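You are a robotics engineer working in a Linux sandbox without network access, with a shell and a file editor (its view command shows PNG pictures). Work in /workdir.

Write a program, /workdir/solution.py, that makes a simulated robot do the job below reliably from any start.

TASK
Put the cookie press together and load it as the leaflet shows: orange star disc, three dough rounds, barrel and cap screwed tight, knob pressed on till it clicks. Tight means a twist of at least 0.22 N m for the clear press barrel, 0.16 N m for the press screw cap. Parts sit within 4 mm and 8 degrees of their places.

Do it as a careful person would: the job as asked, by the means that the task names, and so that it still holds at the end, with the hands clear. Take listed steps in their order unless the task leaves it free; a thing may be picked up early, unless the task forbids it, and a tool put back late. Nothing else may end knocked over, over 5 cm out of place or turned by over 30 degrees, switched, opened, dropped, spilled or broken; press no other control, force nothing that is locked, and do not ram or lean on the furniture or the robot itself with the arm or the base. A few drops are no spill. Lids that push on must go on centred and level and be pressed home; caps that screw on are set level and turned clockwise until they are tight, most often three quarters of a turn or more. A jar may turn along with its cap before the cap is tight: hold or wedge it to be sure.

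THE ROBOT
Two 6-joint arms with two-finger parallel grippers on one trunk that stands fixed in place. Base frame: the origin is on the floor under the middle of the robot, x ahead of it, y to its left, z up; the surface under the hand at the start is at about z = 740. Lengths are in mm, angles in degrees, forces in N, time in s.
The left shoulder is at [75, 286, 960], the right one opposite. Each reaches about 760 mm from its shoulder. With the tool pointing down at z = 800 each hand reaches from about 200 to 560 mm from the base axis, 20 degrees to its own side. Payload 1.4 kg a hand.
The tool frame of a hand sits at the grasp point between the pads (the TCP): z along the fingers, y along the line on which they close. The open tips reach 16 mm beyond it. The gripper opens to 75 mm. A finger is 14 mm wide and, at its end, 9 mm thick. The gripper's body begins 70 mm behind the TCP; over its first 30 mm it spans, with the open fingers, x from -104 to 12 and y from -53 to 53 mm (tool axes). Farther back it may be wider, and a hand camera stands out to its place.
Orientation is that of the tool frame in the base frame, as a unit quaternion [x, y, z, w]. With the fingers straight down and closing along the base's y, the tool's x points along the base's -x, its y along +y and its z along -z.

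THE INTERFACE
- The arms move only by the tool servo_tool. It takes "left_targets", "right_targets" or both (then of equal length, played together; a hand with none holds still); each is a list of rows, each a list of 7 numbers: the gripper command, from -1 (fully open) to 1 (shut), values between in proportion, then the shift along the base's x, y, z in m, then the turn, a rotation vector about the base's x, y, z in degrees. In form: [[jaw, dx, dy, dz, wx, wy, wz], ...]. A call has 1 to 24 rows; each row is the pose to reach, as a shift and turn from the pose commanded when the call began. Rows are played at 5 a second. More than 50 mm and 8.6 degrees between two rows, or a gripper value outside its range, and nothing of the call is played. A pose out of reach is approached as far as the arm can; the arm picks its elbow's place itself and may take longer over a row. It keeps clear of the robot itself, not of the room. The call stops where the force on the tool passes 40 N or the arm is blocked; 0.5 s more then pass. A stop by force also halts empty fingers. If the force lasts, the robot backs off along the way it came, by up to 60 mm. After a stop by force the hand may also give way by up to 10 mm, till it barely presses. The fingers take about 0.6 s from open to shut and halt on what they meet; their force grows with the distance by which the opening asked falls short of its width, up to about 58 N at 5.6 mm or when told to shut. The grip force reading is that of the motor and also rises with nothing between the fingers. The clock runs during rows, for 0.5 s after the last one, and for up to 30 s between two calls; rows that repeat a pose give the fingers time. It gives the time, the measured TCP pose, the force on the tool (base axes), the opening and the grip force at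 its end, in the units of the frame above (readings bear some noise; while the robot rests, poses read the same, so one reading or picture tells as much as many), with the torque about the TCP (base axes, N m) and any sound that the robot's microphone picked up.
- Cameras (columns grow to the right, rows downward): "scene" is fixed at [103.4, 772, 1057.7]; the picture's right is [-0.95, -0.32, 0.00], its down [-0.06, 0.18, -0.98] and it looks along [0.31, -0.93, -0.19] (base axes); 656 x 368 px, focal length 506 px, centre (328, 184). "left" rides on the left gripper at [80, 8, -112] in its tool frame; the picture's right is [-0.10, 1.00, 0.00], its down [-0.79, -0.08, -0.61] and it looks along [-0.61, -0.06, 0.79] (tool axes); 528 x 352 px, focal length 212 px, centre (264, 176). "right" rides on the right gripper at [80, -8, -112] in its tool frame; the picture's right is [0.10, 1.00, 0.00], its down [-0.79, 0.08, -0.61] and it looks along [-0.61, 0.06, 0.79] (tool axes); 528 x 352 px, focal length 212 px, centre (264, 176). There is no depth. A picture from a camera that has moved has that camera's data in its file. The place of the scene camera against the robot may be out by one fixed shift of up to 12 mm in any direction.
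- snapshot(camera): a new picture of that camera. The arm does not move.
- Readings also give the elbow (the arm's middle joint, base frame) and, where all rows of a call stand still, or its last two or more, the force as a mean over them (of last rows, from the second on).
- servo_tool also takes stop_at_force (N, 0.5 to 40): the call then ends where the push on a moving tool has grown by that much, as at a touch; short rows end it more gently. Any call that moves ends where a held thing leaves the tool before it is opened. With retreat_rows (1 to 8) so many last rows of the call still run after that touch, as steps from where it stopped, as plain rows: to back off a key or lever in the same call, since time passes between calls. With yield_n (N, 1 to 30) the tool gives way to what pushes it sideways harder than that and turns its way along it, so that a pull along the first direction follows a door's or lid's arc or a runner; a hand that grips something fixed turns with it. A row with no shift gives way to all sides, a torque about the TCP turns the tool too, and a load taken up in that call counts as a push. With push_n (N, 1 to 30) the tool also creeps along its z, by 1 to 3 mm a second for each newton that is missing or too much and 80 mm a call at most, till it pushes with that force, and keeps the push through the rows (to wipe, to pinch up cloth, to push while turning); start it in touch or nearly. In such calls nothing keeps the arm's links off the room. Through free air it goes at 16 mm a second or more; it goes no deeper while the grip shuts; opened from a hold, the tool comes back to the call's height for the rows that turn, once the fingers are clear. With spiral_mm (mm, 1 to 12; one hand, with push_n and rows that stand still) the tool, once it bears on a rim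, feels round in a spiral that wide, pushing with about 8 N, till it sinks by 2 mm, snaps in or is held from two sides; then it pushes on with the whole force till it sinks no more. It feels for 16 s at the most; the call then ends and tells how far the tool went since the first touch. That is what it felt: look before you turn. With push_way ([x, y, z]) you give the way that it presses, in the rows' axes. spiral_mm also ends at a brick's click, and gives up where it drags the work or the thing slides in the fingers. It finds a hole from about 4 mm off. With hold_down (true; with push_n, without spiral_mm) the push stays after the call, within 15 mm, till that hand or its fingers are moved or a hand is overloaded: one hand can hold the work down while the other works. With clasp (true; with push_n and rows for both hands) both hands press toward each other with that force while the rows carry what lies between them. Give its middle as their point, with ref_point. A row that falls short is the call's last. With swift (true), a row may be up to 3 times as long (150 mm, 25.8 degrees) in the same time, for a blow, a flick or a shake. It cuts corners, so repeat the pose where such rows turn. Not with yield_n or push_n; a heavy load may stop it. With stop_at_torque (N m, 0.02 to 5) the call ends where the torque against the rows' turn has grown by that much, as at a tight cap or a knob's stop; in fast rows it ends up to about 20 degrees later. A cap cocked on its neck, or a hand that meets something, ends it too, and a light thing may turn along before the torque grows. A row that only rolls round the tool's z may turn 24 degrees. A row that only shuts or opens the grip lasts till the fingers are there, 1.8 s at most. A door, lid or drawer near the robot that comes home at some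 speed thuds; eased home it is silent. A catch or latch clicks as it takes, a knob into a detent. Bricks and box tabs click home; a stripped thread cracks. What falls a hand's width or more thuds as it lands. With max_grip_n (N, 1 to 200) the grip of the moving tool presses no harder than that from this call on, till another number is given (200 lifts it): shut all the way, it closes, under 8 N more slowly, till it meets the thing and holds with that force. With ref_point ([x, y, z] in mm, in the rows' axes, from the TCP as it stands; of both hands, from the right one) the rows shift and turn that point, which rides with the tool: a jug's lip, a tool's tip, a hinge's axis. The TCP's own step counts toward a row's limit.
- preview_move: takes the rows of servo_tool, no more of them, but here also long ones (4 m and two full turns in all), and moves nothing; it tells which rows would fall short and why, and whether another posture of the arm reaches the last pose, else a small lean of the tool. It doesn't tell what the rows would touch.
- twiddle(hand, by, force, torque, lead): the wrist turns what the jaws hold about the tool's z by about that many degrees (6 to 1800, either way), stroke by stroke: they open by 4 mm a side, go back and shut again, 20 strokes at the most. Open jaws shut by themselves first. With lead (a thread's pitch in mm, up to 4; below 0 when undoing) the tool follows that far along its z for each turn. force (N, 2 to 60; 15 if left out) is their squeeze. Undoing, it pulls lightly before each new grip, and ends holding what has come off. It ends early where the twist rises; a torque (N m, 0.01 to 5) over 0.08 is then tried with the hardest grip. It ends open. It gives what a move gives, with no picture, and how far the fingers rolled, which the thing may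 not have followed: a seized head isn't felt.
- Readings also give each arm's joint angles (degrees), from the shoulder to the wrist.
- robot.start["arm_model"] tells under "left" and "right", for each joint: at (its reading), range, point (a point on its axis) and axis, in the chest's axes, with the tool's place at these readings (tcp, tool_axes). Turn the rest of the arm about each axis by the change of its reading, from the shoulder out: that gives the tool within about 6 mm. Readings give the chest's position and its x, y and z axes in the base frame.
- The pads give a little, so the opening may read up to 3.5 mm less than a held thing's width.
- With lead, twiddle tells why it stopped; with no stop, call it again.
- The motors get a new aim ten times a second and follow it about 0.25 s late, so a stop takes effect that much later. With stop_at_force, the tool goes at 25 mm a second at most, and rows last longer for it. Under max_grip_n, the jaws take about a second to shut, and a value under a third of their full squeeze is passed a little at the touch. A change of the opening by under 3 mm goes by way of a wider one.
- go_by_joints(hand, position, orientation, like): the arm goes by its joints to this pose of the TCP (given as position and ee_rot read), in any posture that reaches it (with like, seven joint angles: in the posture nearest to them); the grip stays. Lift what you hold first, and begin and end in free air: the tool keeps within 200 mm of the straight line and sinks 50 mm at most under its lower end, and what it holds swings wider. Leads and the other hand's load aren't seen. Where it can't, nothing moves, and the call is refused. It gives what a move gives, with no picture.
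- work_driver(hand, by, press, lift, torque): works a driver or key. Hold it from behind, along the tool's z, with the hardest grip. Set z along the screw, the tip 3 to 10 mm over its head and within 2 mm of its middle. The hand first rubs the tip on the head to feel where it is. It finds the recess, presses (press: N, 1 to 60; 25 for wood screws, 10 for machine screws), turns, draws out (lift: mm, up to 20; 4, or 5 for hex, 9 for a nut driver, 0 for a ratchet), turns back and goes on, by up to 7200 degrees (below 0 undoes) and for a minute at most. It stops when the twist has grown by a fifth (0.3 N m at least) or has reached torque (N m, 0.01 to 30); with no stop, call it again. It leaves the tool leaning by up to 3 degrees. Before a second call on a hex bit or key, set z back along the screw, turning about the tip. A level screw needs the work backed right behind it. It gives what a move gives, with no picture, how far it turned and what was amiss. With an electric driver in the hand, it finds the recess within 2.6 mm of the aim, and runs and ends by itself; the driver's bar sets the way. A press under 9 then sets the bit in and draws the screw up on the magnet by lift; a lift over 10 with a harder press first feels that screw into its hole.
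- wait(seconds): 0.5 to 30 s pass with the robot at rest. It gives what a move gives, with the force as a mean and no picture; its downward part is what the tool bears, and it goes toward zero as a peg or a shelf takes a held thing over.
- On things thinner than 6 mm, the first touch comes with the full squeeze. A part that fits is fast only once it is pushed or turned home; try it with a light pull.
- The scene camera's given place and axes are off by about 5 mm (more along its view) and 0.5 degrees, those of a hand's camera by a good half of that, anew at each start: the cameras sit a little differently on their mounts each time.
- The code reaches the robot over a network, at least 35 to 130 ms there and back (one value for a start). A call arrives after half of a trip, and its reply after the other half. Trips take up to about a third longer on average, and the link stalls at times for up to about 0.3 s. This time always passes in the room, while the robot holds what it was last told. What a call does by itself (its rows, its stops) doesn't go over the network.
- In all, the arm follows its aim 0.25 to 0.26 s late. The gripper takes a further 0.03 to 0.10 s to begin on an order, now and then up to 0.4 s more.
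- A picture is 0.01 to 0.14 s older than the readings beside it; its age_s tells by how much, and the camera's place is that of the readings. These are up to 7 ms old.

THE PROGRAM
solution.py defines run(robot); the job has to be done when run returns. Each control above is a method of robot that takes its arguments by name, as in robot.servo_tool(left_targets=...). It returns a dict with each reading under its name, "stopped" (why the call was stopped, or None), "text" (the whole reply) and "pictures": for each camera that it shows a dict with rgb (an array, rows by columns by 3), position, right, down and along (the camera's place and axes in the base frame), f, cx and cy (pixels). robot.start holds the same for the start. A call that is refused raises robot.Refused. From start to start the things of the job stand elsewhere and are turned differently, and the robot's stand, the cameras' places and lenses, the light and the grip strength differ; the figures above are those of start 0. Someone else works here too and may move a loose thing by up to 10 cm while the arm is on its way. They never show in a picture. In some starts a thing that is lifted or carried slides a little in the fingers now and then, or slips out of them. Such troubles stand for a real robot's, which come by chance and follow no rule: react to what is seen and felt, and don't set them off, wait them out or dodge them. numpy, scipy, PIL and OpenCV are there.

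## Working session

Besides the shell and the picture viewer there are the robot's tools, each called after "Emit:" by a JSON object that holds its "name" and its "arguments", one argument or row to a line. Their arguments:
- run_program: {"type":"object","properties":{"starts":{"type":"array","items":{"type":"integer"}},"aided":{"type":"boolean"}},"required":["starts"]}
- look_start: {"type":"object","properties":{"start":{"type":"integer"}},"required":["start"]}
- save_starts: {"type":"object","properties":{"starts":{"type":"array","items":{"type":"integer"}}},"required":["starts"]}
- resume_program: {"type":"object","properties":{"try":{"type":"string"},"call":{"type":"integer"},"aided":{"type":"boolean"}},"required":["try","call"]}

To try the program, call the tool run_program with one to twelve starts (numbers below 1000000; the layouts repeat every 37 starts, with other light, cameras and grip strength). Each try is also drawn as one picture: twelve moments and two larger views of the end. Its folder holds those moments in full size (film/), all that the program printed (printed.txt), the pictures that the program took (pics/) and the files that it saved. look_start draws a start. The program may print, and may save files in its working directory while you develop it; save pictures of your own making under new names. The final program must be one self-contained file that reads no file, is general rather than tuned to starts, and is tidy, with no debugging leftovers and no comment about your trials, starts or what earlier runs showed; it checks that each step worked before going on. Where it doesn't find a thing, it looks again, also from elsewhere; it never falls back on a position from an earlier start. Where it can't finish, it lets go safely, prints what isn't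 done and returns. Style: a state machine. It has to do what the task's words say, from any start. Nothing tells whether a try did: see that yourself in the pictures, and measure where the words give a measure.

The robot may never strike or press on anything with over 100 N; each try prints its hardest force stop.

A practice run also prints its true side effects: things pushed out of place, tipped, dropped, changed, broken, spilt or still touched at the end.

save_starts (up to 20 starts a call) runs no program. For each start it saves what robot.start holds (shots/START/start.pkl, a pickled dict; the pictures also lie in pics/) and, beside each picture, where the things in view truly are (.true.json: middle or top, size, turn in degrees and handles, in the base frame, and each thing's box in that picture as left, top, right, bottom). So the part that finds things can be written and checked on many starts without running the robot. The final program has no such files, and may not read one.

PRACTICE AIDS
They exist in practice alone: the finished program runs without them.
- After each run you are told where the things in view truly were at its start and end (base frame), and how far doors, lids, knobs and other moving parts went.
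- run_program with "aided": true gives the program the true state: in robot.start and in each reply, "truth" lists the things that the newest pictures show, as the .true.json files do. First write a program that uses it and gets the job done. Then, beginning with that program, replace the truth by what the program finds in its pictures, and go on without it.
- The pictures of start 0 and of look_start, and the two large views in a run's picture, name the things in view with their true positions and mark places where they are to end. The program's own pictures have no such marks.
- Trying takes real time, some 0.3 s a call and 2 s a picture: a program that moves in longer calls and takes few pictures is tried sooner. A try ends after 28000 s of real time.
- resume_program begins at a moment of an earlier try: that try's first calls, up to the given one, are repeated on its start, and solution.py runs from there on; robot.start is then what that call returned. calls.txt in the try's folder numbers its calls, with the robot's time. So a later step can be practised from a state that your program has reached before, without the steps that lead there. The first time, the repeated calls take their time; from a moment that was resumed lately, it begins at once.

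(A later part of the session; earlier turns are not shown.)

```bash
cd /workdir; cat src/e_hands.py src/f_plan.py
```

```text
# ---------------------------------------------------------------- moving the arms

def steps_between(a, b, step, angle=7.0):
    """Into how many rows the way between two poses has to be cut."""
    return 1 + int(max(np.linalg.norm(b[0] - a[0]) / step, np.linalg.norm(turn_of(b[1] @ a[1].T)) / angle))


class Link:
    """The robot and its latest readings."""

    def __init__(self, robot):
        self.robot, self.now = robot, robot.start

    def servo(self, **arguments):
        try:
            self.now = self.robot.servo_tool(**arguments)
        except self.robot.Refused as refusal:
            raise Trouble(f"a move was refused ({refusal})") from refusal
        return self.now


class Hand:
    """An arm with its gripper and camera. load is the body that it holds, in the tool's frame."""

    def __init__(self, link, name, side):
        self.link, self.name, self.side, self.arm = link, name, side, Kinematics(side)
        self.jaw, self.load, self.white = -1.0, None, None
        tcp, axes = self.told_pose
        eye, eye_axes = camera_pose(link.now["pictures"][name])
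        self.told_mount = (eye - tcp) @ axes, axes.T @ eye_axes
        self.eye = self.told_mount[0]

    def reading(self, name):
        return np.array(self.link.now[f"{self.name}_{name}"], float)

    @property
    def width(self):
        return float(self.reading("gripper_width"))

    @property
    def told_pose(self):
        return self.reading("position"), Rotation.from_quat(self.reading("ee_rot")).as_matrix()

    @property
    def q(self):
        q = self.arm.joints(*self.told_pose)
        return np.delete(self.reading("joint angles"), 2) if q is None else q

    @property
    def pose(self):
        return self.arm.true_pose(self.q)

    @property
    def carried(self):
        return self.load.placed(*self.pose)

    def facing(self, point, swing=0.0, pitch=0.0):
        """Tool axes at a point, swung from the direction in which the arm reaches out to it."""
        return attitude(bearing(point - self.arm.base) + swing, pitch)

    def reaches(self, tcp, axes, slack=2.0):
        """The joint angles for a pose, or None if it is too near the arm's limits."""
        q = self.arm.solve(tcp, axes, 2)
        return q if self.arm.slack(q) >= slack else None

    def aim(self, tcp, axes):
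        """What the readings will say at a true pose."""
        q = self.arm.solve(tcp, axes)
        if self.arm.slack(q) < -2:
            raise Trouble(f"the {self.name} arm can't reach far enough")
        return self.arm.chain(q)[:2]

    def servo(self, moves, **options):
        """Play rows of a shift and a turn; False if the call was stopped."""
        rows = [[float(v) for v in (self.jaw, *np.divide(shift, 1000), *spin)] for shift, spin in moves]
        return not self.link.servo(**{f"{self.name}_targets": rows}, **options)["stopped"]

    def play(self, poses, **options):
        """Go through poses as the readings tell them, which also takes out the arm's lag so far."""
        for first in range(0, len(poses), 22):
            tcp, axes = self.told_pose
            moves = [(p - tcp, turn_of(a @ axes.T)) for p, a in poses[first:first + 22]]
            if not self.servo(moves, **options):
                return False
        return True

    def nudge(self, shift=(0, 0, 0), spin=(0, 0, 0), rows=1, rest=0, **options):
        """Shift and turn from the commanded pose, then stand still for some rows."""
        shares = [k / rows for k in range(1, rows + 1)] + [1] * rest
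        return self.servo([(np.multiply(shift, s), np.multiply(spin, s)) for s in shares], **options)

    def glide(self, tcp, axes, step=15.0, **options):
        """Go straight to a pose."""
        start, goal = self.told_pose, self.aim(tcp, axes)
        spin = turn_of(goal[1] @ start[1].T)
        shares = np.linspace(0, 1, steps_between(start, goal, step) + 1)[1:]
        poses = [(start[0] + s * (goal[0] - start[0]), turn(s * spin) @ start[1]) for s in shares]
        return self.play(poses + [goal], **options)

    def settle(self, tcp, axes, within=0.5):
        """Come to rest right at a pose, always from the same side so that friction acts alike."""
        goal = self.aim(tcp, axes)
        detour = goal[0] + self.facing(tcp) @ [0, 3, -3], goal[1]
        for _ in range(4):
            if apart(self.told_pose[0], goal[0]) < within and abs(self.told_pose[0][2] - goal[0][2]) < 1.5:
                return
            self.play([detour, detour, goal, goal])

    def follow(self, way):
        """Go along joint angles."""
        poses = [self.arm.chain(q)[:2] for q in way]
        if not self.play(poses + poses[-1:]):
            raise Trouble(f"the {self.name} arm was stopped on its way")

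    def grip(self, force):
        self.jaw = 1.0
        self.nudge(rest=1, max_grip_n=force)

    def open(self, width=75.0):
        jaw = 1 - min(width, 75) / 37.5
        if jaw != self.jaw:
            self.jaw, self.load = jaw, None
            self.nudge()

    def look(self):
        view = View(self, self.link.robot.snapshot(camera=self.name)["pictures"][self.name])
        if self.white is not None:
            view.balance()
        return view

    def inspect_load(self):
        """Take a picture and see in it how the load sits in the fingers."""
        view = self.look()
        x, y, z = view.tool.T
        before = self.load.placed(view.tcp, view.tool)
        body, _ = view.fit(before, np.vstack([shifts((x, 5), (y, 1.5), (z, 5)), leans((y, 6))]), held=True)
        points = before.contour(view.eye)[0]
        moved = body.foot + (points - before.foot) @ before.axes @ body.axes.T
        if np.linalg.norm(view.project(moved) - view.project(points), axis=1).mean() > 1.5:
            self.load = view.load = body.within(view.tcp, view.tool)
        return view

    def calibrate(self, views):
        """Find the camera's place by the fingers, and its white balance by the table."""
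        self.eye = self.eye - np.median([view.finger_offset() for view in views], axis=0)
        self.white = np.median([c for c in map(View.table_colour, views) if c is not None], axis=0)
        for view in views:
            view.locate()
            view.balance()


# ---------------------------------------------------------------- planning

# Spheres that enclose a finger (x, z, radius) and the rest of the hand (x, y, z, radius), in tool axes.
FINGER_SPHERES = ([(x, 11, 5) for x in (3, -4)] + [(x, 1, 6) for x in (2, -6, -13)]
                  + [(x, -12, 7) for x in (2, -9, -20)] + [(x, -27, 9) for x in (1, -14, -29)]
                  + [(x, -45, 11) for x in (0, -15, -30, -45)])
BODY_SPHERES = ([(x, y, -79, 20) for x in (-86, -59, -32, -5) for y in (-37, -12, 12, 37)]
                + [(80, 0, -112, 24), (45, 0, -130, 18), (-44, 0, -130, 48)])


class Handling(NamedTuple):
    """How a part is held: at what height, how far beyond the TCP, at what width and how hard."""
    height: float
    beyond: float
    width: float
    force: float

    @property
    def opening(self):
        return min(75.0, self.width + 24)

    def load(self, shape, pitch):
        """A body so held at this pitch, in the tool's frame."""
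        axes = attitude(0, pitch).T
        return Body(shape, self.beyond * UP - self.height * axes[:, 2], axes)

    def raised(self, height):
        return self._replace(height=self.height + height, force=200)


HANDLING = {RING: Handling(14, 9, 58, 40), DISC: Handling(2, 14, 47, 25),
            BARREL: Handling(80, 8, 48, 200), COCOA: Handling(20, 8, 40, 15),
            VANILLA: Handling(20, 8, 40, 15), PLUNGER: Handling(68, 4, 11, 40),
            CAP: Handling(11, 11.5, 58, 40), KNOB: Handling(20, 10, 36, 200)}


class Grip(NamedTuple):
    """A way to take hold of a thing."""
    hand: Hand
    axes: np.ndarray
    handling: Handling

    def pose(self, body, back=0.0):
        """The tool's pose at the body, or so far back on its way there."""
        way = UP - self.axes[:, 2]
        point = body.foot + body.axes[:, 2] * self.handling.height
        return point - self.axes[:, 2] * self.handling.beyond + back * way / np.linalg.norm(way), self.axes


def pitch_of(load):
    """The tool's pitch at which a load stands upright."""
    return math.degrees(math.atan2(-load.axes[0, 2], -load.axes[2, 2]))


def upright(hand, load, foot, swing):
    """The tool's pose with a load standing upright on a point."""
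    axes = hand.facing(foot, swing, pitch_of(load))
    return foot - axes @ load.foot, axes


def spheres(hand, q, width, load=None):
    """Centres and radii of spheres round the fingers, the load, the hand and the forearm, in this order."""
    tcp, axes, (_, elbow, wrist, knuckle) = hand.arm.chain(q)
    local = [(x, side * (width / 2 + r - 1), z, r) for side in (-1, 1) for x, z, r in FINGER_SPHERES]
    for _, radius, low, high in load.shape.solids + load.shape.walls if load else ():
        local += [(*(load.foot + z * load.axes[:, 2]), radius) for z in np.arange(low + 4, high, 18)]
    local = np.array(local + BODY_SPHERES, float)
    true_tcp, true_axes = hand.arm.true_pose(q)
    links = np.vstack([knuckle, np.linspace(wrist, elbow, 5)]) + true_tcp - tcp
    return np.vstack([true_tcp + local[:, :3] @ true_axes.T, links]), np.append(local[:, 3], [45] * 6)


class Planner:
    """Finds free places, grips and ways among the things of a world."""

    HOVER = 50.0
    SWINGS = sorted(range(-105, 106, 15), key=abs)

    def __init__(self, world):
        self.world, self.grid = world, Grid()
        self.bare, self.leaflet, self.rest = None, math.inf, []

    def map_table(self):
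        """Work out where the table is bare, and where the leaflet and the discs' rest stand."""
        world, votes, weights = self.world, 0.0, 0.1
        for view in world.views:
            image, shown = view.overhead(self.grid, TABLE)
            weight = shown * view.nearness(self.grid)
            votes += weight * (((view.tint(image) / np.float32([0.07, 0.07, 0.2])) ** 2).sum(-1) < 1)
            weights += weight
        self.bare = cv2.medianBlur((votes > 0.4 * weights).astype(np.uint8), 3)
        discs = [t.body.foot for t in world.things if t.kind in (DISC, BLUE, YELLOW)]
        middle = np.abs(self.grid.y) < 150
        ends = (cv2.erode(self.bare, disk(10))[:, middle] * self.grid.x[:, None]).max(0)
        self.leaflet = max(np.percentile(ends, 15) + 10, *(t.body.foot[0] + 40 for t in world.things))
        along = max((a - b for a in discs for b in discs), key=np.linalg.norm)
        along = along / np.linalg.norm(along) if along.any() else AHEAD
        self.rest = [(*(discs[0] + k * along)[:2], 32, TABLE + 10) for k in range(-90, 91, 15)]
        for thing in world.things:
            if thing.kind in PLAIN + (KNOB,):
                self.uncover(thing.body)

    def uncover(self, body):
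        """Count the table under a loose part as bare, if it is bare all round."""
        away = self.grid.distance_from(body.foot) - body.shape.radius
        if self.bare[(away > 14) & (away < 20)].mean() > 0.85:
            self.bare[away <= 14] = 1

    def obstacles(self, ignore=None):
        """Upright cylinders (x, y, radius, top) round all things but one."""
        columns = [column for body in self.world.others(ignore) for column in body.columns()]
        return np.reshape(self.rest + columns, (-1, 4))

    def room(self, centres, radii, obstacles):
        """The least gap between some spheres and the things or the leaning leaflet."""
        aside = np.hypot(centres[:, :1] - obstacles[:, 0], centres[:, 1:2] - obstacles[:, 1]) - obstacles[:, 2]
        gaps = np.hypot(aside.clip(0), (centres[:, 2:] - obstacles[:, 3]).clip(0)).min(1, initial=999)
        leaflet = self.leaflet + 0.3 * (centres[:, 2] - TABLE) - centres[:, 0]
        return float((np.minimum(gaps, leaflet) - radii).min())

    def room_at(self, hand, poses, width, obstacles):
        """The least gap round a hand over some poses; None if it doesn't reach one of them."""
        least = math.inf
        for pose in poses:
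            q = hand.reaches(*pose)
            if q is None:
                return None
            centres, radii = spheres(hand, q, width)
            body = (centres[:, 2] - radii - TABLE)[2 * len(FINGER_SPHERES):].min()
            least = min(least, body + 8, self.room(centres, radii, obstacles))
        return least

    def grip(self, hand, thing, handling, pitches):
        """The cost and the best of a hand's grips on a thing: steep, straight out and with room to spare."""
        obstacles, best = self.obstacles(thing), (math.inf, None)
        for pitch, swing in itertools.product(pitches, self.SWINGS):
            cost = pitch + abs(swing) / 12
            if cost < best[0]:
                grip = Grip(hand, hand.facing(thing.body.foot, swing, pitch), handling)
                poses = [grip.pose(thing.body, back) for back in (0, self.HOVER, self.HOVER / 2)]
                room = self.room_at(hand, poses, handling.opening, obstacles)
                if room is not None and room > 1:
                    best = min(best, (cost + max(0, 16 - room) ** 2 / 3, grip), key=lambda found: found[0])
        return best

    def delivery(self, hand, load, foot, heights, onto=None):
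        """The best swing for holding a load upright at these heights over a point; None if there is none."""
        obstacles, best = self.obstacles(onto), (math.inf, None)
        for swing in self.SWINGS:
            if abs(swing) / 12 < best[0]:
                poses = [upright(hand, load, foot + height * UP, swing) for height in heights]
                room = self.room_at(hand, poses, 70, obstacles)
                if room is not None and room > 1:
                    best = min(best, (abs(swing) / 12 + max(0, 20 - room) ** 2 / 3, swing), key=lambda f: f[0])
        return best[1]

    def spot_costs(self, thing, hands):
        """A map of how ill each place suits for standing a thing on, to be worked at by these hands."""
        margin = cv2.distanceTransform(np.pad(self.bare, 1), cv2.DIST_L2, 5)[1:-1, 1:-1] * CELL
        costs = np.where(margin > thing.body.shape.radius + 8, 3 * (60 - margin).clip(0), math.inf)
        for other in self.world.others(thing):
            gap = self.grid.distance_from(other.foot) - other.shape.radius - thing.body.shape.radius
            wanted = 75 if other.shape.height > 50 else 50
            costs += np.where(gap > 18, 2 * (wanted - gap).clip(0), math.inf)
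            base = min((hand.arm.base for hand in hands), key=lambda point: apart(point, other.foot))
            if apart(base, other.foot) > 520:
                behind = other.foot + (base - other.foot) * 160 / apart(base, other.foot)
                costs += (120 - self.grid.distance_from(behind)).clip(0) * (apart(base, other.foot) - 520) / 100
        return costs

    def site(self, press, hands):
        """Where to build the press, and the hand that can screw on it there."""
        found = []
        for main, helper in (hands, hands[::-1]):
            near, far = (self.grid.distance_from(hand.arm.base) for hand in (main, helper))
            costs = self.spot_costs(press, hands) + np.where((270 < near) & (near < 430) & (far < 620), 0, math.inf)
            costs += 0.6 * (far - 440).clip(0) + 2 * (near - 400).clip(0) + 2 * (330 - near).clip(0)
            costs += 110 * (self.grid.distance_from(press.body.foot) > CELL)
            cell, place = self.grid.peak(-costs)
            found.append((costs[cell], place, main))
        cost, place, main = min(found, key=lambda entry: entry[0])
        if cost == math.inf:
            raise Trouble("there is no free place for the press")
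        return place, main

    def meeting(self, hand, holder):
        """Where one hand can turn the lifted press while the other holds its ring, and the holder's pitch."""
        obstacles, best = self.obstacles(), (-math.inf, None)
        for x, y, z in itertools.product(range(280, 441, 40), range(40, 241, 40), (830, 860)):
            place = np.array([x, y * hand.side, z], float)
            poses = [upright(hand, hand.load, place, swing) for swing in (0, 100, -100)]
            if all(hand.reaches(*pose, 6) is not None for pose in poses):
                for pitch in (85, 80):
                    axes = holder.facing(place, 0, pitch)
                    poses = [(place + 12 * UP - back * axes[:, 2], axes) for back in (90, 45, 4)]
                    room = self.room_at(holder, poses, 75, obstacles)
                    if room is not None:
                        merit = 3 * min(room, 30) + pitch - apart(place, hand.pose[0]) / 50
                        best = max(best, (merit, (place, pitch)), key=lambda found: found[0])
        if best[1] is None:
            raise Trouble("the hands find no place to meet")
        return best[1]

    def way(self, hand, goal):
        """Joint angles, row by row, of the lowest way to a goal that keeps well clear of everything."""
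        obstacles, best = self.obstacles(), (-math.inf, None)
        for height in (0, 880, 920, 960, 1000, 1050):
            stops = [hand.q, self.raised(hand, hand.q, height), self.raised(hand, goal, height), goal]
            way = stops[:1]
            for a, b in zip(stops, stops[1:]):
                if a is not b and np.abs(a - b).max() > 0.2:
                    probes = [hand.arm.chain(q)[:2] for q in np.linspace(a, b, 5)]
                    count = max(steps_between(p, q, 8, 1.8) for p, q in zip(probes, probes[1:]))
                    way += list(np.linspace(a, b, count + 1)[1:])
            rooms = []
            for q in way:
                centres, radii = spheres(hand, q, hand.width, hand.load)
                rooms.append(min(self.room(centres, radii, obstacles), (centres[:, 2] - radii).min() - TABLE - 25))
            ramp = 6.0 * np.arange(len(way))
            wanted = np.minimum(np.minimum(rooms[0] + ramp, rooms[-1] + ramp[::-1]), 30)
            best = max(best, (min(rooms - wanted), way[1:] or [goal]), key=lambda found: found[0])
            if best[0] > -3:
                break
        return best[1]

    @staticmethod
    def raised(hand, q, height):
        """Joint angles with the tool at least this high, drawn in as far as that needs."""
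        tcp, axes, _ = hand.arm.chain(q)
        inward = (hand.arm.base - tcp) * [1, 1, 0] / apart(hand.arm.base, tcp)
        for pull in range(0, 300, 15) if tcp[2] < height else ():
            found = hand.arm.joints(tcp + pull * inward + (height - tcp[2]) * UP, axes)
            if hand.arm.slack(found) > 2:
                return found
        return q
```

```bash
cd /workdir; cat src/g_job.py
```

```text
# ---------------------------------------------------------------- the job

class Step(NamedTuple):
    """A part's place in the press.

    Heights are counted from the table: where its foot ends up, the rim that it goes past, and how
    low it is led before it is let go. twist is what the part must be screwed to, in N m.
    """
    kind: Kind
    seat: float
    mouth: float
    release: float
    twist: float = 0.0


STEPS = (Step(DISC, 8, 24, 24), Step(BARREL, 13, 24, 17.5, 0.22), Step(COCOA, 13, 108, 99),
         Step(VANILLA, 37, 108, 99), Step(COCOA, 61, 108, 99), Step(PLUNGER, 85, 108, 88),
         Step(CAP, 96, 175, 101, 0.16), Step(KNOB, 165, 175, 165))
THREAD = 4.5

# Poses of the left hand (x, y, z, yaw, pitch); the right one's are mirrored.
PARK = (230, 390, 1000, 25, 0)
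LOOKOUTS = ((330, 300, 990, 0, 0), (400, 260, 980, -5, 30), (470, 130, 930, -100, 15),
            (350, 70, 980, -35, 25), (270, 90, 960, -60, -5), (400, 10, 920, 30, 5), (300, 150, 910, 10, 12))


def mirrored(hand, x, y, z, yaw, pitch):
    return np.array([x, y * hand.side, z], float), attitude(yaw * hand.side, pitch)


class Job:
    """The state machine. Each state is a method that returns the next one."""

    TRIES = 6

    def __init__(self, robot):
        self.link = Link(robot)
        self.hands = Hand(self.link, "left", 1), Hand(self.link, "right", -1)
        self.world = World([hand.arm for hand in self.hands])
        self.planner = Planner(self.world)
        self.hand, self.main = self.hands[1], None
        self.press = self.part = None
        self.done = self.troubles = 0

    @property
    def step(self):
        return STEPS[self.done]

    def run(self, state=None):
        state = state or self.survey
        while state:
            try:
                state = state()
            except Trouble as trouble:
                print(f"{state.__name__}: {trouble}")
                return

    # ------------------------------------------------------------ skills

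    def other(self, hand):
        return self.hands[hand is self.hands[0]]

    def travel(self, hand, tcp, axes):
        goal = hand.reaches(tcp, axes, -1)
        if goal is None:
            raise Trouble(f"the {hand.name} arm can't reach far enough")
        hand.follow(self.planner.way(hand, goal))

    def park(self, hand):
        self.travel(hand, *mirrored(hand, *PARK))

    def use(self, hand):
        """Go on with this hand, with the other one out of the way."""
        if hand is not self.hand:
            self.park(self.hand)
            self.hand = hand
        return hand

    def scout(self, hand):
        """Pictures from the lookouts that are clear."""
        self.use(hand).open()
        for lookout in LOOKOUTS:
            pose = mirrored(hand, *lookout)
            if (self.planner.room_at(hand, [pose], 75, self.planner.obstacles()) or 0) > 25:
                self.travel(hand, *pose)
                yield hand.look()

    def seek(self, thing):
        """Look all over the table for a thing that has left its place."""
        views = []
        for hand in (self.hand, self.other(self.hand)):
            for view in self.scout(hand):
                views.append(view)
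                if len(views) > 1 and self.world.trace(thing, views[-3:]):
                    return
        raise Trouble(f"the {thing.kind.name} is nowhere to be seen")

    def confirm(self, view, thing):
        """Whether a thing is still at its place; if not, find out where it went."""
        before = thing.body
        if self.world.measure(view, thing):
            return apart(before.middle, thing.body.middle) < 5
        if not self.world.trace(thing, [view], 140):
            self.seek(thing)
        return False

    def take(self, thing, choose):
        """Grip a thing in the way that choose gives, following it if it is moved meanwhile."""
        for _ in range(6):
            grip = choose()
            hand = self.use(grip.hand)
            hand.open(grip.handling.opening)
            self.travel(hand, *grip.pose(thing.body, Planner.HOVER))
            if self.confirm(hand.look(), thing):
                break
        else:
            raise Trouble(f"the {thing.kind.name} doesn't stay put")
        clear = hand.glide(*grip.pose(thing.body, 28), 12) and hand.glide(*grip.pose(thing.body), 5, stop_at_force=10)
        if not clear:
            raise Trouble(f"the fingers met something on their way to the {thing.kind.name}")
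        hand.settle(*grip.pose(thing.body), within=1.5)
        hand.look()
        hand.grip(grip.handling.force)
        if not -4 < hand.width - grip.handling.width < 1.5:
            raise Trouble(f"the fingers missed the {thing.kind.name}")
        return grip

    def lift(self, thing, grip):
        """Raise a thing that was just gripped, and see how it sits in the fingers."""
        hand = grip.hand
        held = thing.body.within(*hand.pose)
        axes = attitude(0, pitch_of(held)).T
        point = (held.foot + grip.handling.height * held.axes[:, 2]) * [1, 0, 1]
        hand.load = Body(held.shape, point - grip.handling.height * axes[:, 2], axes)
        view = hand.look()
        hand.load = view.fit(hand.carried, level_shifts(3), held=True)[0].within(*hand.pose)
        self.world.things.remove(thing)
        hand.glide(hand.pose[0] + 12 * UP, grip.axes, 6)
        hand.glide(*grip.pose(thing.body, Planner.HOVER))
        hand.inspect_load()

    def let_go(self, hand, thing, foot, opening):
        """Open the fingers and draw them back, leaving a thing at that place."""
        hand.open(opening)
        tcp, axes = hand.pose
        way = UP - axes[:, 2]
        hand.glide(tcp + Planner.HOVER * way / np.linalg.norm(way), axes, 10)

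    def set_down(self, hand, thing, place):
        """Stand the load on the table."""
        swing = self.planner.delivery(hand, hand.load, place, (0, 35))
        if swing is None:
            raise Trouble(f"the {thing.kind.name} can't be set down")
        self.travel(hand, *upright(hand, hand.load, place + 35 * UP, swing))
        hand.inspect_load()
        hand.glide(*upright(hand, hand.load, place + 8 * UP, swing))
        hand.glide(*upright(hand, hand.load, place - 3 * UP, swing), 2.5, stop_at_force=8)
        hand.nudge(1.5 * UP)
        thing.body = Body(thing.kind.shape, np.append(hand.carried.foot[:2], TABLE))
        self.let_go(hand, thing, place, hand.width + 20)
        self.world.things.append(thing)
        self.confirm(hand.look(), thing)

    def best_grip(self, thing, handling, place, heights):
        """The best grip of either hand with which a thing can also be held upright over a place."""
        found = []
        for hand in self.hands:
            pitches = [pitch for pitch in range(0, 56, 5) if self.planner.delivery(
                hand, handling.load(thing.kind.shape, pitch), place, heights, self.press) is not None]
            cost, grip = self.planner.grip(hand, thing, handling, pitches)
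            found.append((cost + 4 * (hand is not self.hand), grip))
        grip = min(found, key=lambda entry: entry[0])[1]
        if grip is None:
            raise Trouble(f"there is no way to take the {thing.kind.name}")
        return grip

    def screwing_grip(self):
        """A grip from straight above on the press's top part, with the wrist wound back."""
        handling = HANDLING[self.step.kind].raised(self.step.seat + 3)
        return Grip(self.main, self.main.facing(self.press.body.foot, 100), handling)

    # ------------------------------------------------------------ states

    def survey(self):
        """Look over the table with both hands and find all the parts."""
        for hand in self.hands:
            views = list(self.scout(hand))
            hand.calibrate(views)
            self.world.views += views
        self.world.take_stock()
        self.planner.map_table()
        self.press = next(thing for thing in self.world.things if thing.kind is RING)
        return self.place_ring

    def place_ring(self):
        """Have the ring stand where both hands can work at it."""
        place, self.main = self.planner.site(self.press, self.hands)
        if apart(place, self.press.body.foot) > 2 * CELL:
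            grip = self.take(self.press, lambda: self.best_grip(self.press, HANDLING[RING], place, (0, 35)))
            self.lift(self.press, grip)
            self.set_down(self.hand, self.press, place)
        return self.fetch

    def fetch(self):
        """Pick up the next part."""
        step, site = self.step, self.press.body.foot
        parts = [thing for thing in self.world.things if thing.kind is step.kind]
        self.part = min(parts, key=lambda thing: apart(thing.body.foot, site))
        heights = (step.release, step.mouth + 35)
        grip = self.take(self.part, lambda: self.best_grip(self.part, HANDLING[step.kind], site, heights))
        self.lift(self.part, grip)
        return self.line_up

    def line_up(self):
        """Hold the part just over the press, centred on it by the camera."""
        hand, step, press = self.hand, self.step, self.press
        self.swing = self.planner.delivery(hand, hand.load, press.body.foot, (step.release, step.mouth + 35), press)
        if self.swing is None:
            raise Trouble(f"the {step.kind.name} can't be brought to the press")
        self.travel(hand, *self.over_press(step.mouth + 35))
        if not self.confirm(hand.inspect_load(), press):
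            return self.line_up
        hand.glide(*self.over_press(step.mouth + 14), 6)
        hand.look()
        hand.glide(*self.over_press(step.mouth + 4), 5)
        hand.settle(*self.over_press(step.mouth + 4))
        return self.insert

    def over_press(self, height):
        return upright(self.hand, self.hand.load, self.press.body.foot + height * UP, self.swing)

    def insert(self):
        """Lead the part down into its place and let it go."""
        hand, step, press = self.hand, self.step, self.press
        hand.inspect_load()
        hand.glide(*self.over_press(max(step.release, step.mouth - 9)), 1.5, stop_at_force=8)
        if step.mouth - step.release > 15:
            hand.glide(*self.over_press(step.release + 5), 5, stop_at_force=10)
        if step.twist or step.kind is KNOB:
            hand.nudge(rest=5, push_n=12 if step.kind is KNOB else 6, push_way=list(-UP))
            hand.nudge(2 * UP)
        self.let_go(hand, self.part, None, hand.width + 12)
        return self.inspect

    def inspect(self):
        """See that the part has gone to its place."""
        step = self.step
        view = self.hand.look()
        self.loose = self.press.kind
        self.restack(step.seat + (THREAD if step.twist else 0))
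        self.confirm(view, self.press)
        return self.run_down if step.twist else self.advance

    def restack(self, height):
        self.press.kind = self.loose.topped(self.step.kind, height)
        self.press.body = Body(self.press.kind.shape, self.press.body.foot)

    def run_down(self):
        """Screw the part most of the way down while the press stands on the table."""
        for _ in range(2):
            hand = self.take(self.press, self.screwing_grip).hand
            for _ in range(2):
                hand.nudge(spin=-100 * UP, rows=13, push_n=8, push_way=list(-UP))
            hand.nudge(2.5 * UP)
            self.let_go(hand, self.press, None, 75)
        self.restack(self.step.seat + 1)
        return self.tighten

    def tighten(self):
        """Lift the press, hold its ring with the other hand and turn the part till it is tight."""
        hand, holder, site = self.main, self.other(self.main), self.press.body.foot
        self.lift(self.press, self.take(self.press, self.screwing_grip))
        place, pitch = self.planner.meeting(hand, holder)
        self.travel(hand, *upright(hand, hand.load, place, 100))
        hand.inspect_load()
        ring = hand.carried.foot + 12 * UP
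        axes = holder.facing(ring, 0, pitch)
        holder.open()
        self.world.things.append(Thing(self.press.kind, hand.carried))
        self.travel(holder, ring - 90 * axes[:, 2], axes)
        self.world.things.pop()
        holder.glide(ring - 50 * axes[:, 2], axes)
        holder.look()
        holder.glide(ring - 4 * axes[:, 2], axes, 8, stop_at_force=10)
        holder.settle(ring - 4 * axes[:, 2], axes, within=1.5)
        holder.grip(200)
        wanted = self.step.twist + 0.3
        for _ in range(3):
            if not hand.nudge(spin=-66 * UP, rows=22, stop_at_torque=0.15):
                break
        for _ in range(20):
            if hand.reading("torque")[2] > wanted:
                break
            hand.nudge(spin=-2.5 * UP, rest=1)
        holder.open()
        holder.glide(ring - 90 * axes[:, 2], axes)
        self.park(holder)
        self.restack(self.step.seat)
        self.set_down(hand, self.press, site)
        return self.advance

    def advance(self):
        self.done, self.troubles = self.done + 1, 0
        return self.fetch if self.done < len(STEPS) else self.finish

    def finish(self):
        self.park(self.hand)


def run(robot):
    Job(robot).run()
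```

```bash
cd /workdir; cat dev/harness.py dev/brief.sh dev/show.py dev/replay.py dev/truecam.py dev/tplan.py; ls runs shots
```

```text
import sys,time,pickle,copy,functools,traceback; sys.path.insert(0,'/workdir/dev')
import press as P
from press import *
np.set_printoptions(precision=1,suppress=True,linewidth=200)
NAMES={'orange disc':'orange','blue disc':'blue cl','yellow disc':'yellow fl','cocoa round':'cocoa','vanilla round':'vanilla','knob':'press knob','cap':'screw cap','ring':'foot ring','plunger':'plunger','barrel':'barrel','press':'foot ring'}
class S: n=0;t=0;truth=[];job=None;state='';recs=[];f=None;calls=[]
def log(*a): print(f'{S.n} t{S.t:.0f}',*a,file=S.f,flush=True)
def true_of(name,near):
    T=[t for t in S.truth if NAMES[name] in t['name']]
    return min(T,key=lambda t:np.linalg.norm(np.array(t['centre'])-near)) if T else None
def show(t): return 'none' if t is None else f"{[int(x) for x in t['centre']]} y{t.get('yaw',0):.0f} T{t.get('tilt')} z{t['foot_top_z'][0]:.0f}"
class Rec:
    def __init__(s,r): s.r=r;s.start=r.start;s.Refused=r.Refused
    def __getattr__(s,n):
        def g(**k):
            o=getattr(s.r,n)(**k);S.n+=1;S.t=o.get('t',S.t)
            if o.get('truth'): S.truth=o['truth']
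            S.calls.append((S.n,S.state,n,k,{a:b for a,b in o.items() if a not in('pictures','text')}))
            if n=='servo_tool':
                S.job.link.now=o
                h='left' if 'left_targets' in k else 'right';opt={a:b for a,b in k.items() if 'targets' not in a and a!='push_way'}
                ex={a:b for a,b in o.items() if a in('heard',) or 'since' in a}
                if o['stopped'] or ex or set(opt)-{'stop_at_force'} or S.state in('insert','tighten'):
                    H=S.job.hands[h=='right'];p,R=H.pose
                    log('   .',h[0],opt,'foot' if H.load else 'tcp',H.carried.foot if H.load else p,'yaw%.0f'%bearing([R[1,1],-R[0,1]]),'F',H.reading('wrist_force'),'Tz',o[h+'_torque'][2],'w',H.width,(o['stopped'] or '')[:90],ex or '')
            return o
        return g
def slim(v):
    v=copy.copy(v);v.hand=None;v.sightings=[];return v
def hook(cls,name):
    def deco(f):
        old=getattr(cls,name);new=lambda *a,**k:f(old,*a,**k);new.__name__=name;setattr(cls,name,new)
    return deco
def part_name():
    J=S.job;return 'press' if S.state in('tighten','place_ring') else J.step.kind.name
@hook(World,'measure')
def _(old,W,view,thing,*a):
    prior=thing.body;r=old(W,view,thing,*a);t=true_of(thing.kind.name,thing.body.middle)
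    q=W.match(view,thing.kind,thing.body,1,W.others(thing))[1]
    S.recs.append(dict(tag='measure',n=S.n,state=S.state,done=S.job.done,view=slim(view),kind=thing.kind,prior=prior,body=thing.body,others=W.others(thing),truth=S.truth,ok=r))
    s=''
    if view.load is not None and t:
        b=view.load.placed(view.tcp,view.tool);u=true_of(part_name(),b.middle)
        if u: s=f"est off {(b.middle-thing.body.foot)} true off {np.array(u['centre'])-[*t['centre'][:2],740]}"
        if u and S.cheat and S.state=='line_up':
            d=(b.middle-thing.body.foot)-(np.array(u['centre'])-[*t['centre'][:2],740]);d[2]=0;thing.body=thing.body.moved(np.r_[d,0,0,0])
    log('  measure',thing.kind.name,r,'q%.2f'%q,thing.body.foot,'moved',thing.body.foot-prior.foot,'T%.0f'%thing.body.tilt,'true',show(t),s)
    return r
@hook(Hand,'inspect_load')
def _(old,H,*a):
    prior=H.load;v=old(H,*a);b=H.load
    if b is None: log('  load gone');return v
    S.recs.append(dict(tag='load',n=S.n,state=S.state,done=S.job.done,view=slim(v),prior=prior,body=b,truth=S.truth))
    log('  load',b.foot,'d',b.middle-prior.middle,'pitch %.1f d%.1f'%(pitch_of(b),pitch_of(b)-pitch_of(prior)),'w',H.width,'true',show(true_of(part_name(),H.carried.middle)))
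    return v
@hook(Hand,'look')
def _(old,H):
    v=old(H)
    if H.white is not None: S.recs.append(dict(tag='look',n=S.n,state=S.state,done=S.job.done,view=slim(v),truth=S.truth,press=S.job.press and (S.job.press.kind,S.job.press.body)))
    return v
@hook(Hand,'settle')
def _(old,H,tcp,axes,**k):
    n=S.n;e=H.pose[0]-tcp;r=old(H,tcp,axes,**k);log('  settle',e,'->',H.pose[0]-tcp,S.n-n,'calls');return r
@hook(World,'trace')
def _(old,W,thing,*a):
    r=old(W,thing,*a);log('  TRACE',thing.kind.name,r,thing.body.foot,'true',show(true_of(thing.kind.name,thing.body.middle)));return r
STATES=[n for n in vars(Job)][list(vars(Job)).index('survey'):]
for name in STATES:
    if callable(getattr(Job,name)) and (name in('advance','finish') or getattr(Job,name).__doc__) and getattr(Job,name).__code__.co_argcount==1:
        def f(old,J,name=name):
            S.state=name;log(name.upper(),J.step.kind.name if J.done<len(STEPS) else '')
            if name in('fetch','tighten','run_down'):
                rb,J.link.robot=J.link.robot,None;vs,J.world.views=J.world.views,[];pickle.dump(J,open(f'job_{S.n}.pkl','wb'));J.link.robot=rb;J.world.views=vs
            if name=='fetch' and J.done>=S.until: return None
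            try: return old(J)
            except Trouble as e: log('TROUBLE',e);raise
        hook(Job,name)(f)
def go(robot,until=99,cheat=False,resume=None,state=None):
    S.f=open('log.txt','w');S.until=until;S.cheat=cheat;rb=Rec(robot)
    try:
        if resume:
            J=pickle.load(open(resume,'rb'));J.link.robot=rb;J.link.now=robot.start;S.job=J;J.run(getattr(J,state))
        else: J=S.job=Job(rb);J.run()
        log('END',J.done);print('done',J.done,'t',S.t,'cpu %.0f'%time.process_time())
    except Exception: traceback.print_exc(file=S.f);S.f.flush();print(traceback.format_exc()[-600:])
    finally: pickle.dump((S.recs,S.calls),open('recs.pkl','wb'))
# sh dev/brief.sh run from to : compact log lines between call numbers
awk -v a=$2 -v b=$3 '$1>=a && $1<=b' /workdir/runs/$1/log.txt | grep -v "settle\|d \[0. 0. 0.\]" | sed -e 's/  */ /g' -e "s/'stop_at_force'/sf/;s/'stop_at_torque'/st/;s/'max_grip_n'/g/;s/'push_n'/p/;s/ {}//;s/measure //;s/stopped in row/stop/" | cut -c1-${4:-175}
"""python3 dev/show.py run n1 n2 ... : crops of the recorded views with fitted contours"""
import sys,pickle; sys.path.insert(0,'/workdir/dev')
from press import *
def load(run): return pickle.load(open(f'/workdir/runs/{run}/recs.pkl','rb'))
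def crop(v,bodies,centre=None,half=70,scale=3,label=''):
    c=v.project(bodies[0].middle if centre is None else centre)
    M=np.float32([[scale,0,-(c[0]-half-.5)*scale-.5],[0,scale,-(c[1]-half-.5)*scale-.5]])
    im=cv2.warpAffine(v.rgb[...,::-1],M,(2*half*scale,)*2,flags=cv2.INTER_CUBIC)
    for b,col in zip(bodies,[(0,255,0),(255,0,255),(0,255,255)]):
        for p in (v.project(b.contour(v.eye)[0])-c+half)*scale: 
            x,y=int(p[0]),int(p[1])
            if 0<=x<im.shape[1]-1 and 0<=y<im.shape[0]-1: im[y:y+2,x:x+1]=col
    cv2.putText(im,label,(3,14),0,.5,(0,0,255),1);return im
def sheet(ims,cols=4):
    cols=min(cols,len(ims));ims=ims+[ims[0]*0]*(-len(ims)%cols);cv2.imwrite('/workdir/tmp/m.png',np.vstack([np.hstack(ims[i:i+cols]) for i in range(0,len(ims),cols)]))
if __name__=='__main__':
    ims=[]
    for a in sys.argv[1:]:
        if 'start' in a: R=load(a)[0];run=a;continue
        rs=[r for r in R if r['n']==int(a)];v=rs[0]['view']
        bs=[r['body'] if r['tag']=='measure' else r['body'].placed(v.tcp,v.tool) for r in rs if 'body' in r][::-1]
        ims.append(crop(v,bs,None if bs else v.tcp+v.tool[:,2]*30,label=f"{run[-7:]} {a} {rs[0]['state']}",half=65,scale=3))
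    sheet(ims)
import sys,pickle,glob,json,re; sys.path.insert(0,'/workdir/dev')
from press import *
from truecam import N
np.set_printoptions(precision=1,suppress=True,linewidth=200)
def picture(run,n,h):
    d=json.load(open(f'/workdir/runs/{run}/pics/{n:03d}_{h}.json'));d['rgb']=cv2.imread(f'/workdir/runs/{run}/pics/{n:03d}_{h}.png')[...,::-1].copy();return d
def survey(run):
    R,C=pickle.load(open(f'/workdir/runs/{run}/recs.pkl','rb'));J=pickle.load(open(sorted(glob.glob(f'/workdir/runs/{run}/job_*.pkl'))[0],'rb'))
    W=World([h.arm for h in J.hands])
    for h in J.hands:
        h.arm.errors=h.arm.USUAL.copy();h.eye=h.told_mount[0];h.load=None;J.link.now[h.name+'_gripper_width']=75.
        V=[View(h,picture(run,n,h.name)) for n,st,name,k,o in C if st=='survey' and name=='snapshot' and k['camera']==h.name];h.calibrate(V);W.views+=V
    W.take_stock();return J,W,R,C
if __name__=='__main__':
  for run in sys.argv[1:]:
    J,W,R,C=survey(run);T={r['n']:r for r in pickle.load(open(f'/workdir/tmp/true_{run}.pkl','rb'))};cam={n:k.get('camera') for n,_,_,k,_ in C}
    E0=[h.arm.errors.copy() for h in J.hands];o=[]
    for r in R:
        if r['tag']=='measure' and r['state'] in('fetch','line_up'):
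            v=r['view'];v.hand=h=J.hands[cam[r['n']]=='right'];v.locate();z0=h.arm.true_pose(v.q,E0[h.side<0]);z0=(z0[0]+z0[1]@h.eye)[2]
            for t in W.things:
                if t.kind is not RING: W.sight(v,t)
            W.views.append(v);W.adjust();tz=T[r['n']]['view'].eye[2]
            s=f"{r['state'][0]}{h.name[0]}{len(v.sightings)} {z0-tz:.1f}>{v.eye[2]-tz:.1f}"
            if r['state']=='fetch':
                t=min(W.things,key=lambda t:apart(t.body.foot,r['body'].foot));u=min((u for u in r['truth'] if u['name'] in N),key=lambda u:apart(u['centre'],t.body.foot))
                if t.doubt>1: s+=f"[dough {t.body.middle[2]-u['centre'][2]:.1f}]"
                last=t
            elif last in W.things: W.things.remove(last)
            o.append(s)
    print(run,' | '.join(o))
"""camera poses of the recorded looks, fitted to the true places of the things"""
import sys,pickle,glob; sys.path.insert(0,'/workdir/dev')
from press import *
np.set_printoptions(precision=1,suppress=True,linewidth=200)
N={'orange star disc':DISC,'blue clover disc':BLUE,'yellow flower disc':YELLOW,'cocoa dough round':COCOA,'vanilla dough round':VANILLA,'red press knob':KNOB,'press screw cap':CAP,'press foot ring':RING,'press plunger':PLUNGER,'clear press barrel':BARREL}
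FOOT={DISC:758,BLUE:758,YELLOW:758}
def standing(truth):
    out=[]
    for t in truth:
        k=N.get(t['name'])
        if k and not t['tilt'] and t['foot_top_z'][0] in ((758,) if k in FOOT else (740,746)):
            if k is RING and any(u is not t and u['name'] in N and apart(u['centre'],t['centre'])<8 for u in truth): continue
            out.append((k,np.array([*t['centre'][:2],t['foot_top_z'][0]])))
    return out
def solve(run):
    R,_=pickle.load(open(f'/workdir/runs/{run}/recs.pkl','rb'));J=pickle.load(open(sorted(glob.glob(f'/workdir/runs/{run}/job_*.pkl'))[0],'rb'))
    L=[r for r in R if r['tag']=='look']
    for r in L:
        v=r['view'];v.hand=min(J.hands,key=lambda h:np.linalg.norm(h.arm.true_pose(v.q)[0]-v.tcp));r['est']=(v.eye.copy(),v.axes.copy())
    things={}
    for span in (12,3):
        for r in L:
            v=r['view'];v.sightings=[];S=standing(r['truth'])
            for k,f in S:
                if v.load is not None and apart(f,v.tcp)<45: continue
                th=things.setdefault((k,*f),Thing(k,Body(k.shape,f)));th.doubt=.2
                b,q=World.match(None,v,k,th.body,span,[Body(a.shape,g) for a,g in S if g is not f])
                if q>.35: v.sightings.append((th,v.project(b.middle),k.shape.height/2))
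        for tol in (30,5,2):
            T=list(things.values());first={h.arm:15*i for i,h in enumerate(J.hands)};first.update({t:30+3*i for i,t in enumerate(T)})
            w=np.concatenate([Kinematics.SPREAD]*2+[[.3,.3,.15]]*len(T))**-2.;want=np.concatenate([h.arm.USUAL-h.arm.errors for h in J.hands]+[np.array(k[1:])-t.body.foot for k,t in things.items()])
            A,b=np.diag(w),w*want
            for r in L:
                if r['view'].sightings:
                    s,m,c=World.linearise(r['view'],first,len(b),tol);x=np.linalg.solve(c,s);A+=s.T@x;b+=m@x
            d=np.linalg.solve(A,b)
            for h in J.hands: h.arm.errors=h.arm.errors+d[first[h.arm]:][:15]
            for t in T: t.body=t.body.moved(np.r_[d[first[t]:][:3],0,0,0])
            for r in L: r['view'].locate()
    res=[];wob=[]
    for r in L:
        v=r['view'];r['count']=len(v.sightings)
        if v.sightings:
            sl=v.slopes;v.slopes=np.eye(6,15);s,m,c=World.linearise(v,first,len(b),2);v.slopes=sl
            B=s[:,first[v.hand.arm]:][:,:6];x=np.repeat([.4,.1],3)**2*(B.T@np.linalg.solve(c,m));res+=list(m);wob.append(x)
            Q=turn(x[3:]);v.tcp=v.eye+x[:3]+Q@(v.tcp-v.eye);v.tool=Q@v.tool;v.eye=v.eye+x[:3];v.axes=Q@v.axes
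        r['things']=[(k,things[(k,*f)].body.foot if (k,*f) in things else f) for k,f in standing(r['truth'])]
        r['hand']=v.hand.name;v.hand=None;v.sightings=[]
    dz=np.array([r['est'][0][2]-r['view'].eye[2] for r in L])
    print(run,len(L),'views',len(res)//2,'sightings, rms px %.2f'%np.std(res),'wobble',np.std(wob,0).round(2).tolist(),*[f"{h} dz {dz[[r['hand']==h for r in L]].mean():.1f}±{dz[[r['hand']==h for r in L]].std():.1f}" for h in('left','right') if any(r['hand']==h for r in L)])
    pickle.dump(L,open(f'/workdir/tmp/true_{run}.pkl','wb'))
if __name__=='__main__':
    for run in sys.argv[1:]: solve(run)
"""offline: plan all layouts from the truth"""
import sys,time; sys.path.insert(0,'/workdir/dev')
from press import *
from truths import truth
import pickle
N={'orange star disc':DISC,'blue clover disc':BLUE,'yellow flower disc':YELLOW,'cocoa dough round':COCOA,'vanilla dough round':VANILLA,'red press knob':KNOB,'press screw cap':CAP,'press foot ring':RING,'press plunger':PLUNGER,'clear press barrel':BARREL}
class Rb: Refused=Exception
def setpose(J,h,q):
    p,R,_=h.arm.chain(q);J.link.now[h.name+'_position']=p;J.link.now[h.name+'_ee_rot']=Rotation.from_matrix(R).as_quat()
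def fake(s):
    rb=Rb();rb.start=pickle.load(open(f'/workdir/shots/{s}/start.pkl','rb'));J=Job(rb);T=truth(s);P=J.planner;g=P.grid
    for t in sorted(T,key=lambda t:'orange' not in t['name']):
        if t['name'] in N: J.world.things.append(Thing(N[t['name']],Body(N[t['name']].shape,[*t['centre'][:2],max(740,t['foot_top_z'][0])])))
    F=np.array([t.body.foot for t in J.world.things]);edge=max(F[:,0].max()+50-430,min(F[:,0].min()-25,380))
    bare=((g.x[:,None]>edge)&(g.x[:,None]<edge+430)&(g.y>F[:,1].min()-30)).astype(np.uint8)
    for t in T:
        if 'size' in t and t['name'] not in N:
            a=np.radians(t['yaw']);dx=g.x[:,None]-t['centre'][0];dy=g.y-t['centre'][1]
            bare[(abs(dx*np.cos(a)+dy*np.sin(a))<t['size'][0]/2)&(abs(-dx*np.sin(a)+dy*np.cos(a))<t['size'][1]/2)]=0
    D=[t.body.foot for t in J.world.things if t.kind in(DISC,BLUE,YELLOW)];al=max((a-b for a in D for b in D),key=np.linalg.norm);al=al/np.linalg.norm(al) if al.any() else AHEAD
    P.rest=[(*(D[0]+k*al)[:2],32,750) for k in range(-90,91,15)]
    for r in P.rest: bare[g.distance_from(r)<30]=0
    P.bare=bare;P.leaflet=edge+430;J.press=next(t for t in J.world.things if t.kind is RING)
    return J
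if __name__=='__main__':
  for s in map(int,sys.argv[1:]):
    t0=time.time();J=fake(s);P=J.planner;o=[]
    try: place,J.main=P.site(J.press,J.hands)
    except Trouble as e: print(s,e);continue
    mv=apart(place,J.press.body.foot);o.append(f"{J.main.name[0]}({place[0]:.0f},{place[1]:.0f}) mv{mv:.0f} r{apart(place,J.main.arm.base):.0f}/{apart(place,J.other(J.main).arm.base):.0f}")
    def grip(t,H):
        try:
            g=J.best_grip(t,HANDLING[t.kind],place,H);z=g.axes[:,2]
            room=P.room_at(g.hand,[g.pose(t.body,b) for b in(0,25,50)],g.handling.opening,P.obstacles(t))
            o.append(f"{t.kind.name[:3]}:{g.hand.name[0]}{np.degrees(np.arccos(-z[2])):.0f}"+(f"({room:.0f})" if room<10 else ''))
        except Trouble: o.append(t.kind.name.upper()+'!!')
    if mv>5: grip(J.press,(0,35))
    J.press.body=Body(RING.shape,place)
    for k,st in enumerate(STEPS):
        J.done=k;t=min([t for t in J.world.things if t.kind is st.kind],key=lambda t:apart(t.body.foot,place));grip(t,(st.release,st.mouth+30))
        J.world.things.remove(t);J.loose=J.press.kind;J.restack(st.seat)
        if st.twist:
            h=J.main;g=J.screwing_grip();h.load=g.handling.load(J.press.kind.shape,0)
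            room=P.room_at(h,[upright(h,h.load,place+z*UP,sw) for sw in(100,0,-100) for z in(0,50)],75,P.obstacles(J.press))
            J.world.things.remove(J.press);setpose(J,h,h.reaches(*g.pose(J.press.body)))
            try: m,p=P.meeting(h,J.other(h));o.append(f"[{room and round(room)} {m[0]:.0f},{m[1]:.0f},{m[2]:.0f},{p}]")
            except Trouble: o.append('MEET!!')
            J.world.things.append(J.press);h.load=None
    print(s,*o,'%.0fs'%(time.time()-t0),flush=True)
runs:
002_start1
004_start0
005_start0
005_start5
006_start0
007_start0
008_start0
009_start0
010_start0
011_start0
012_start0
013_start0
014_start0
015_start0
016_start0
017_start0
018_start1
018_start13
018_start2
018_start21
018_start3
018_start4
018_start7
018_start9
019_start0
019_start1
020_start0
020_start1
021_start0
021_start1

shots:
0
1
10
11
12
13
14
15
16
17
18
19
2
20
21
22
23
24
25
26
27
28
29
3
30
31
32
33
34
35
36
37
38
39
4
5
6
7
8
9
```

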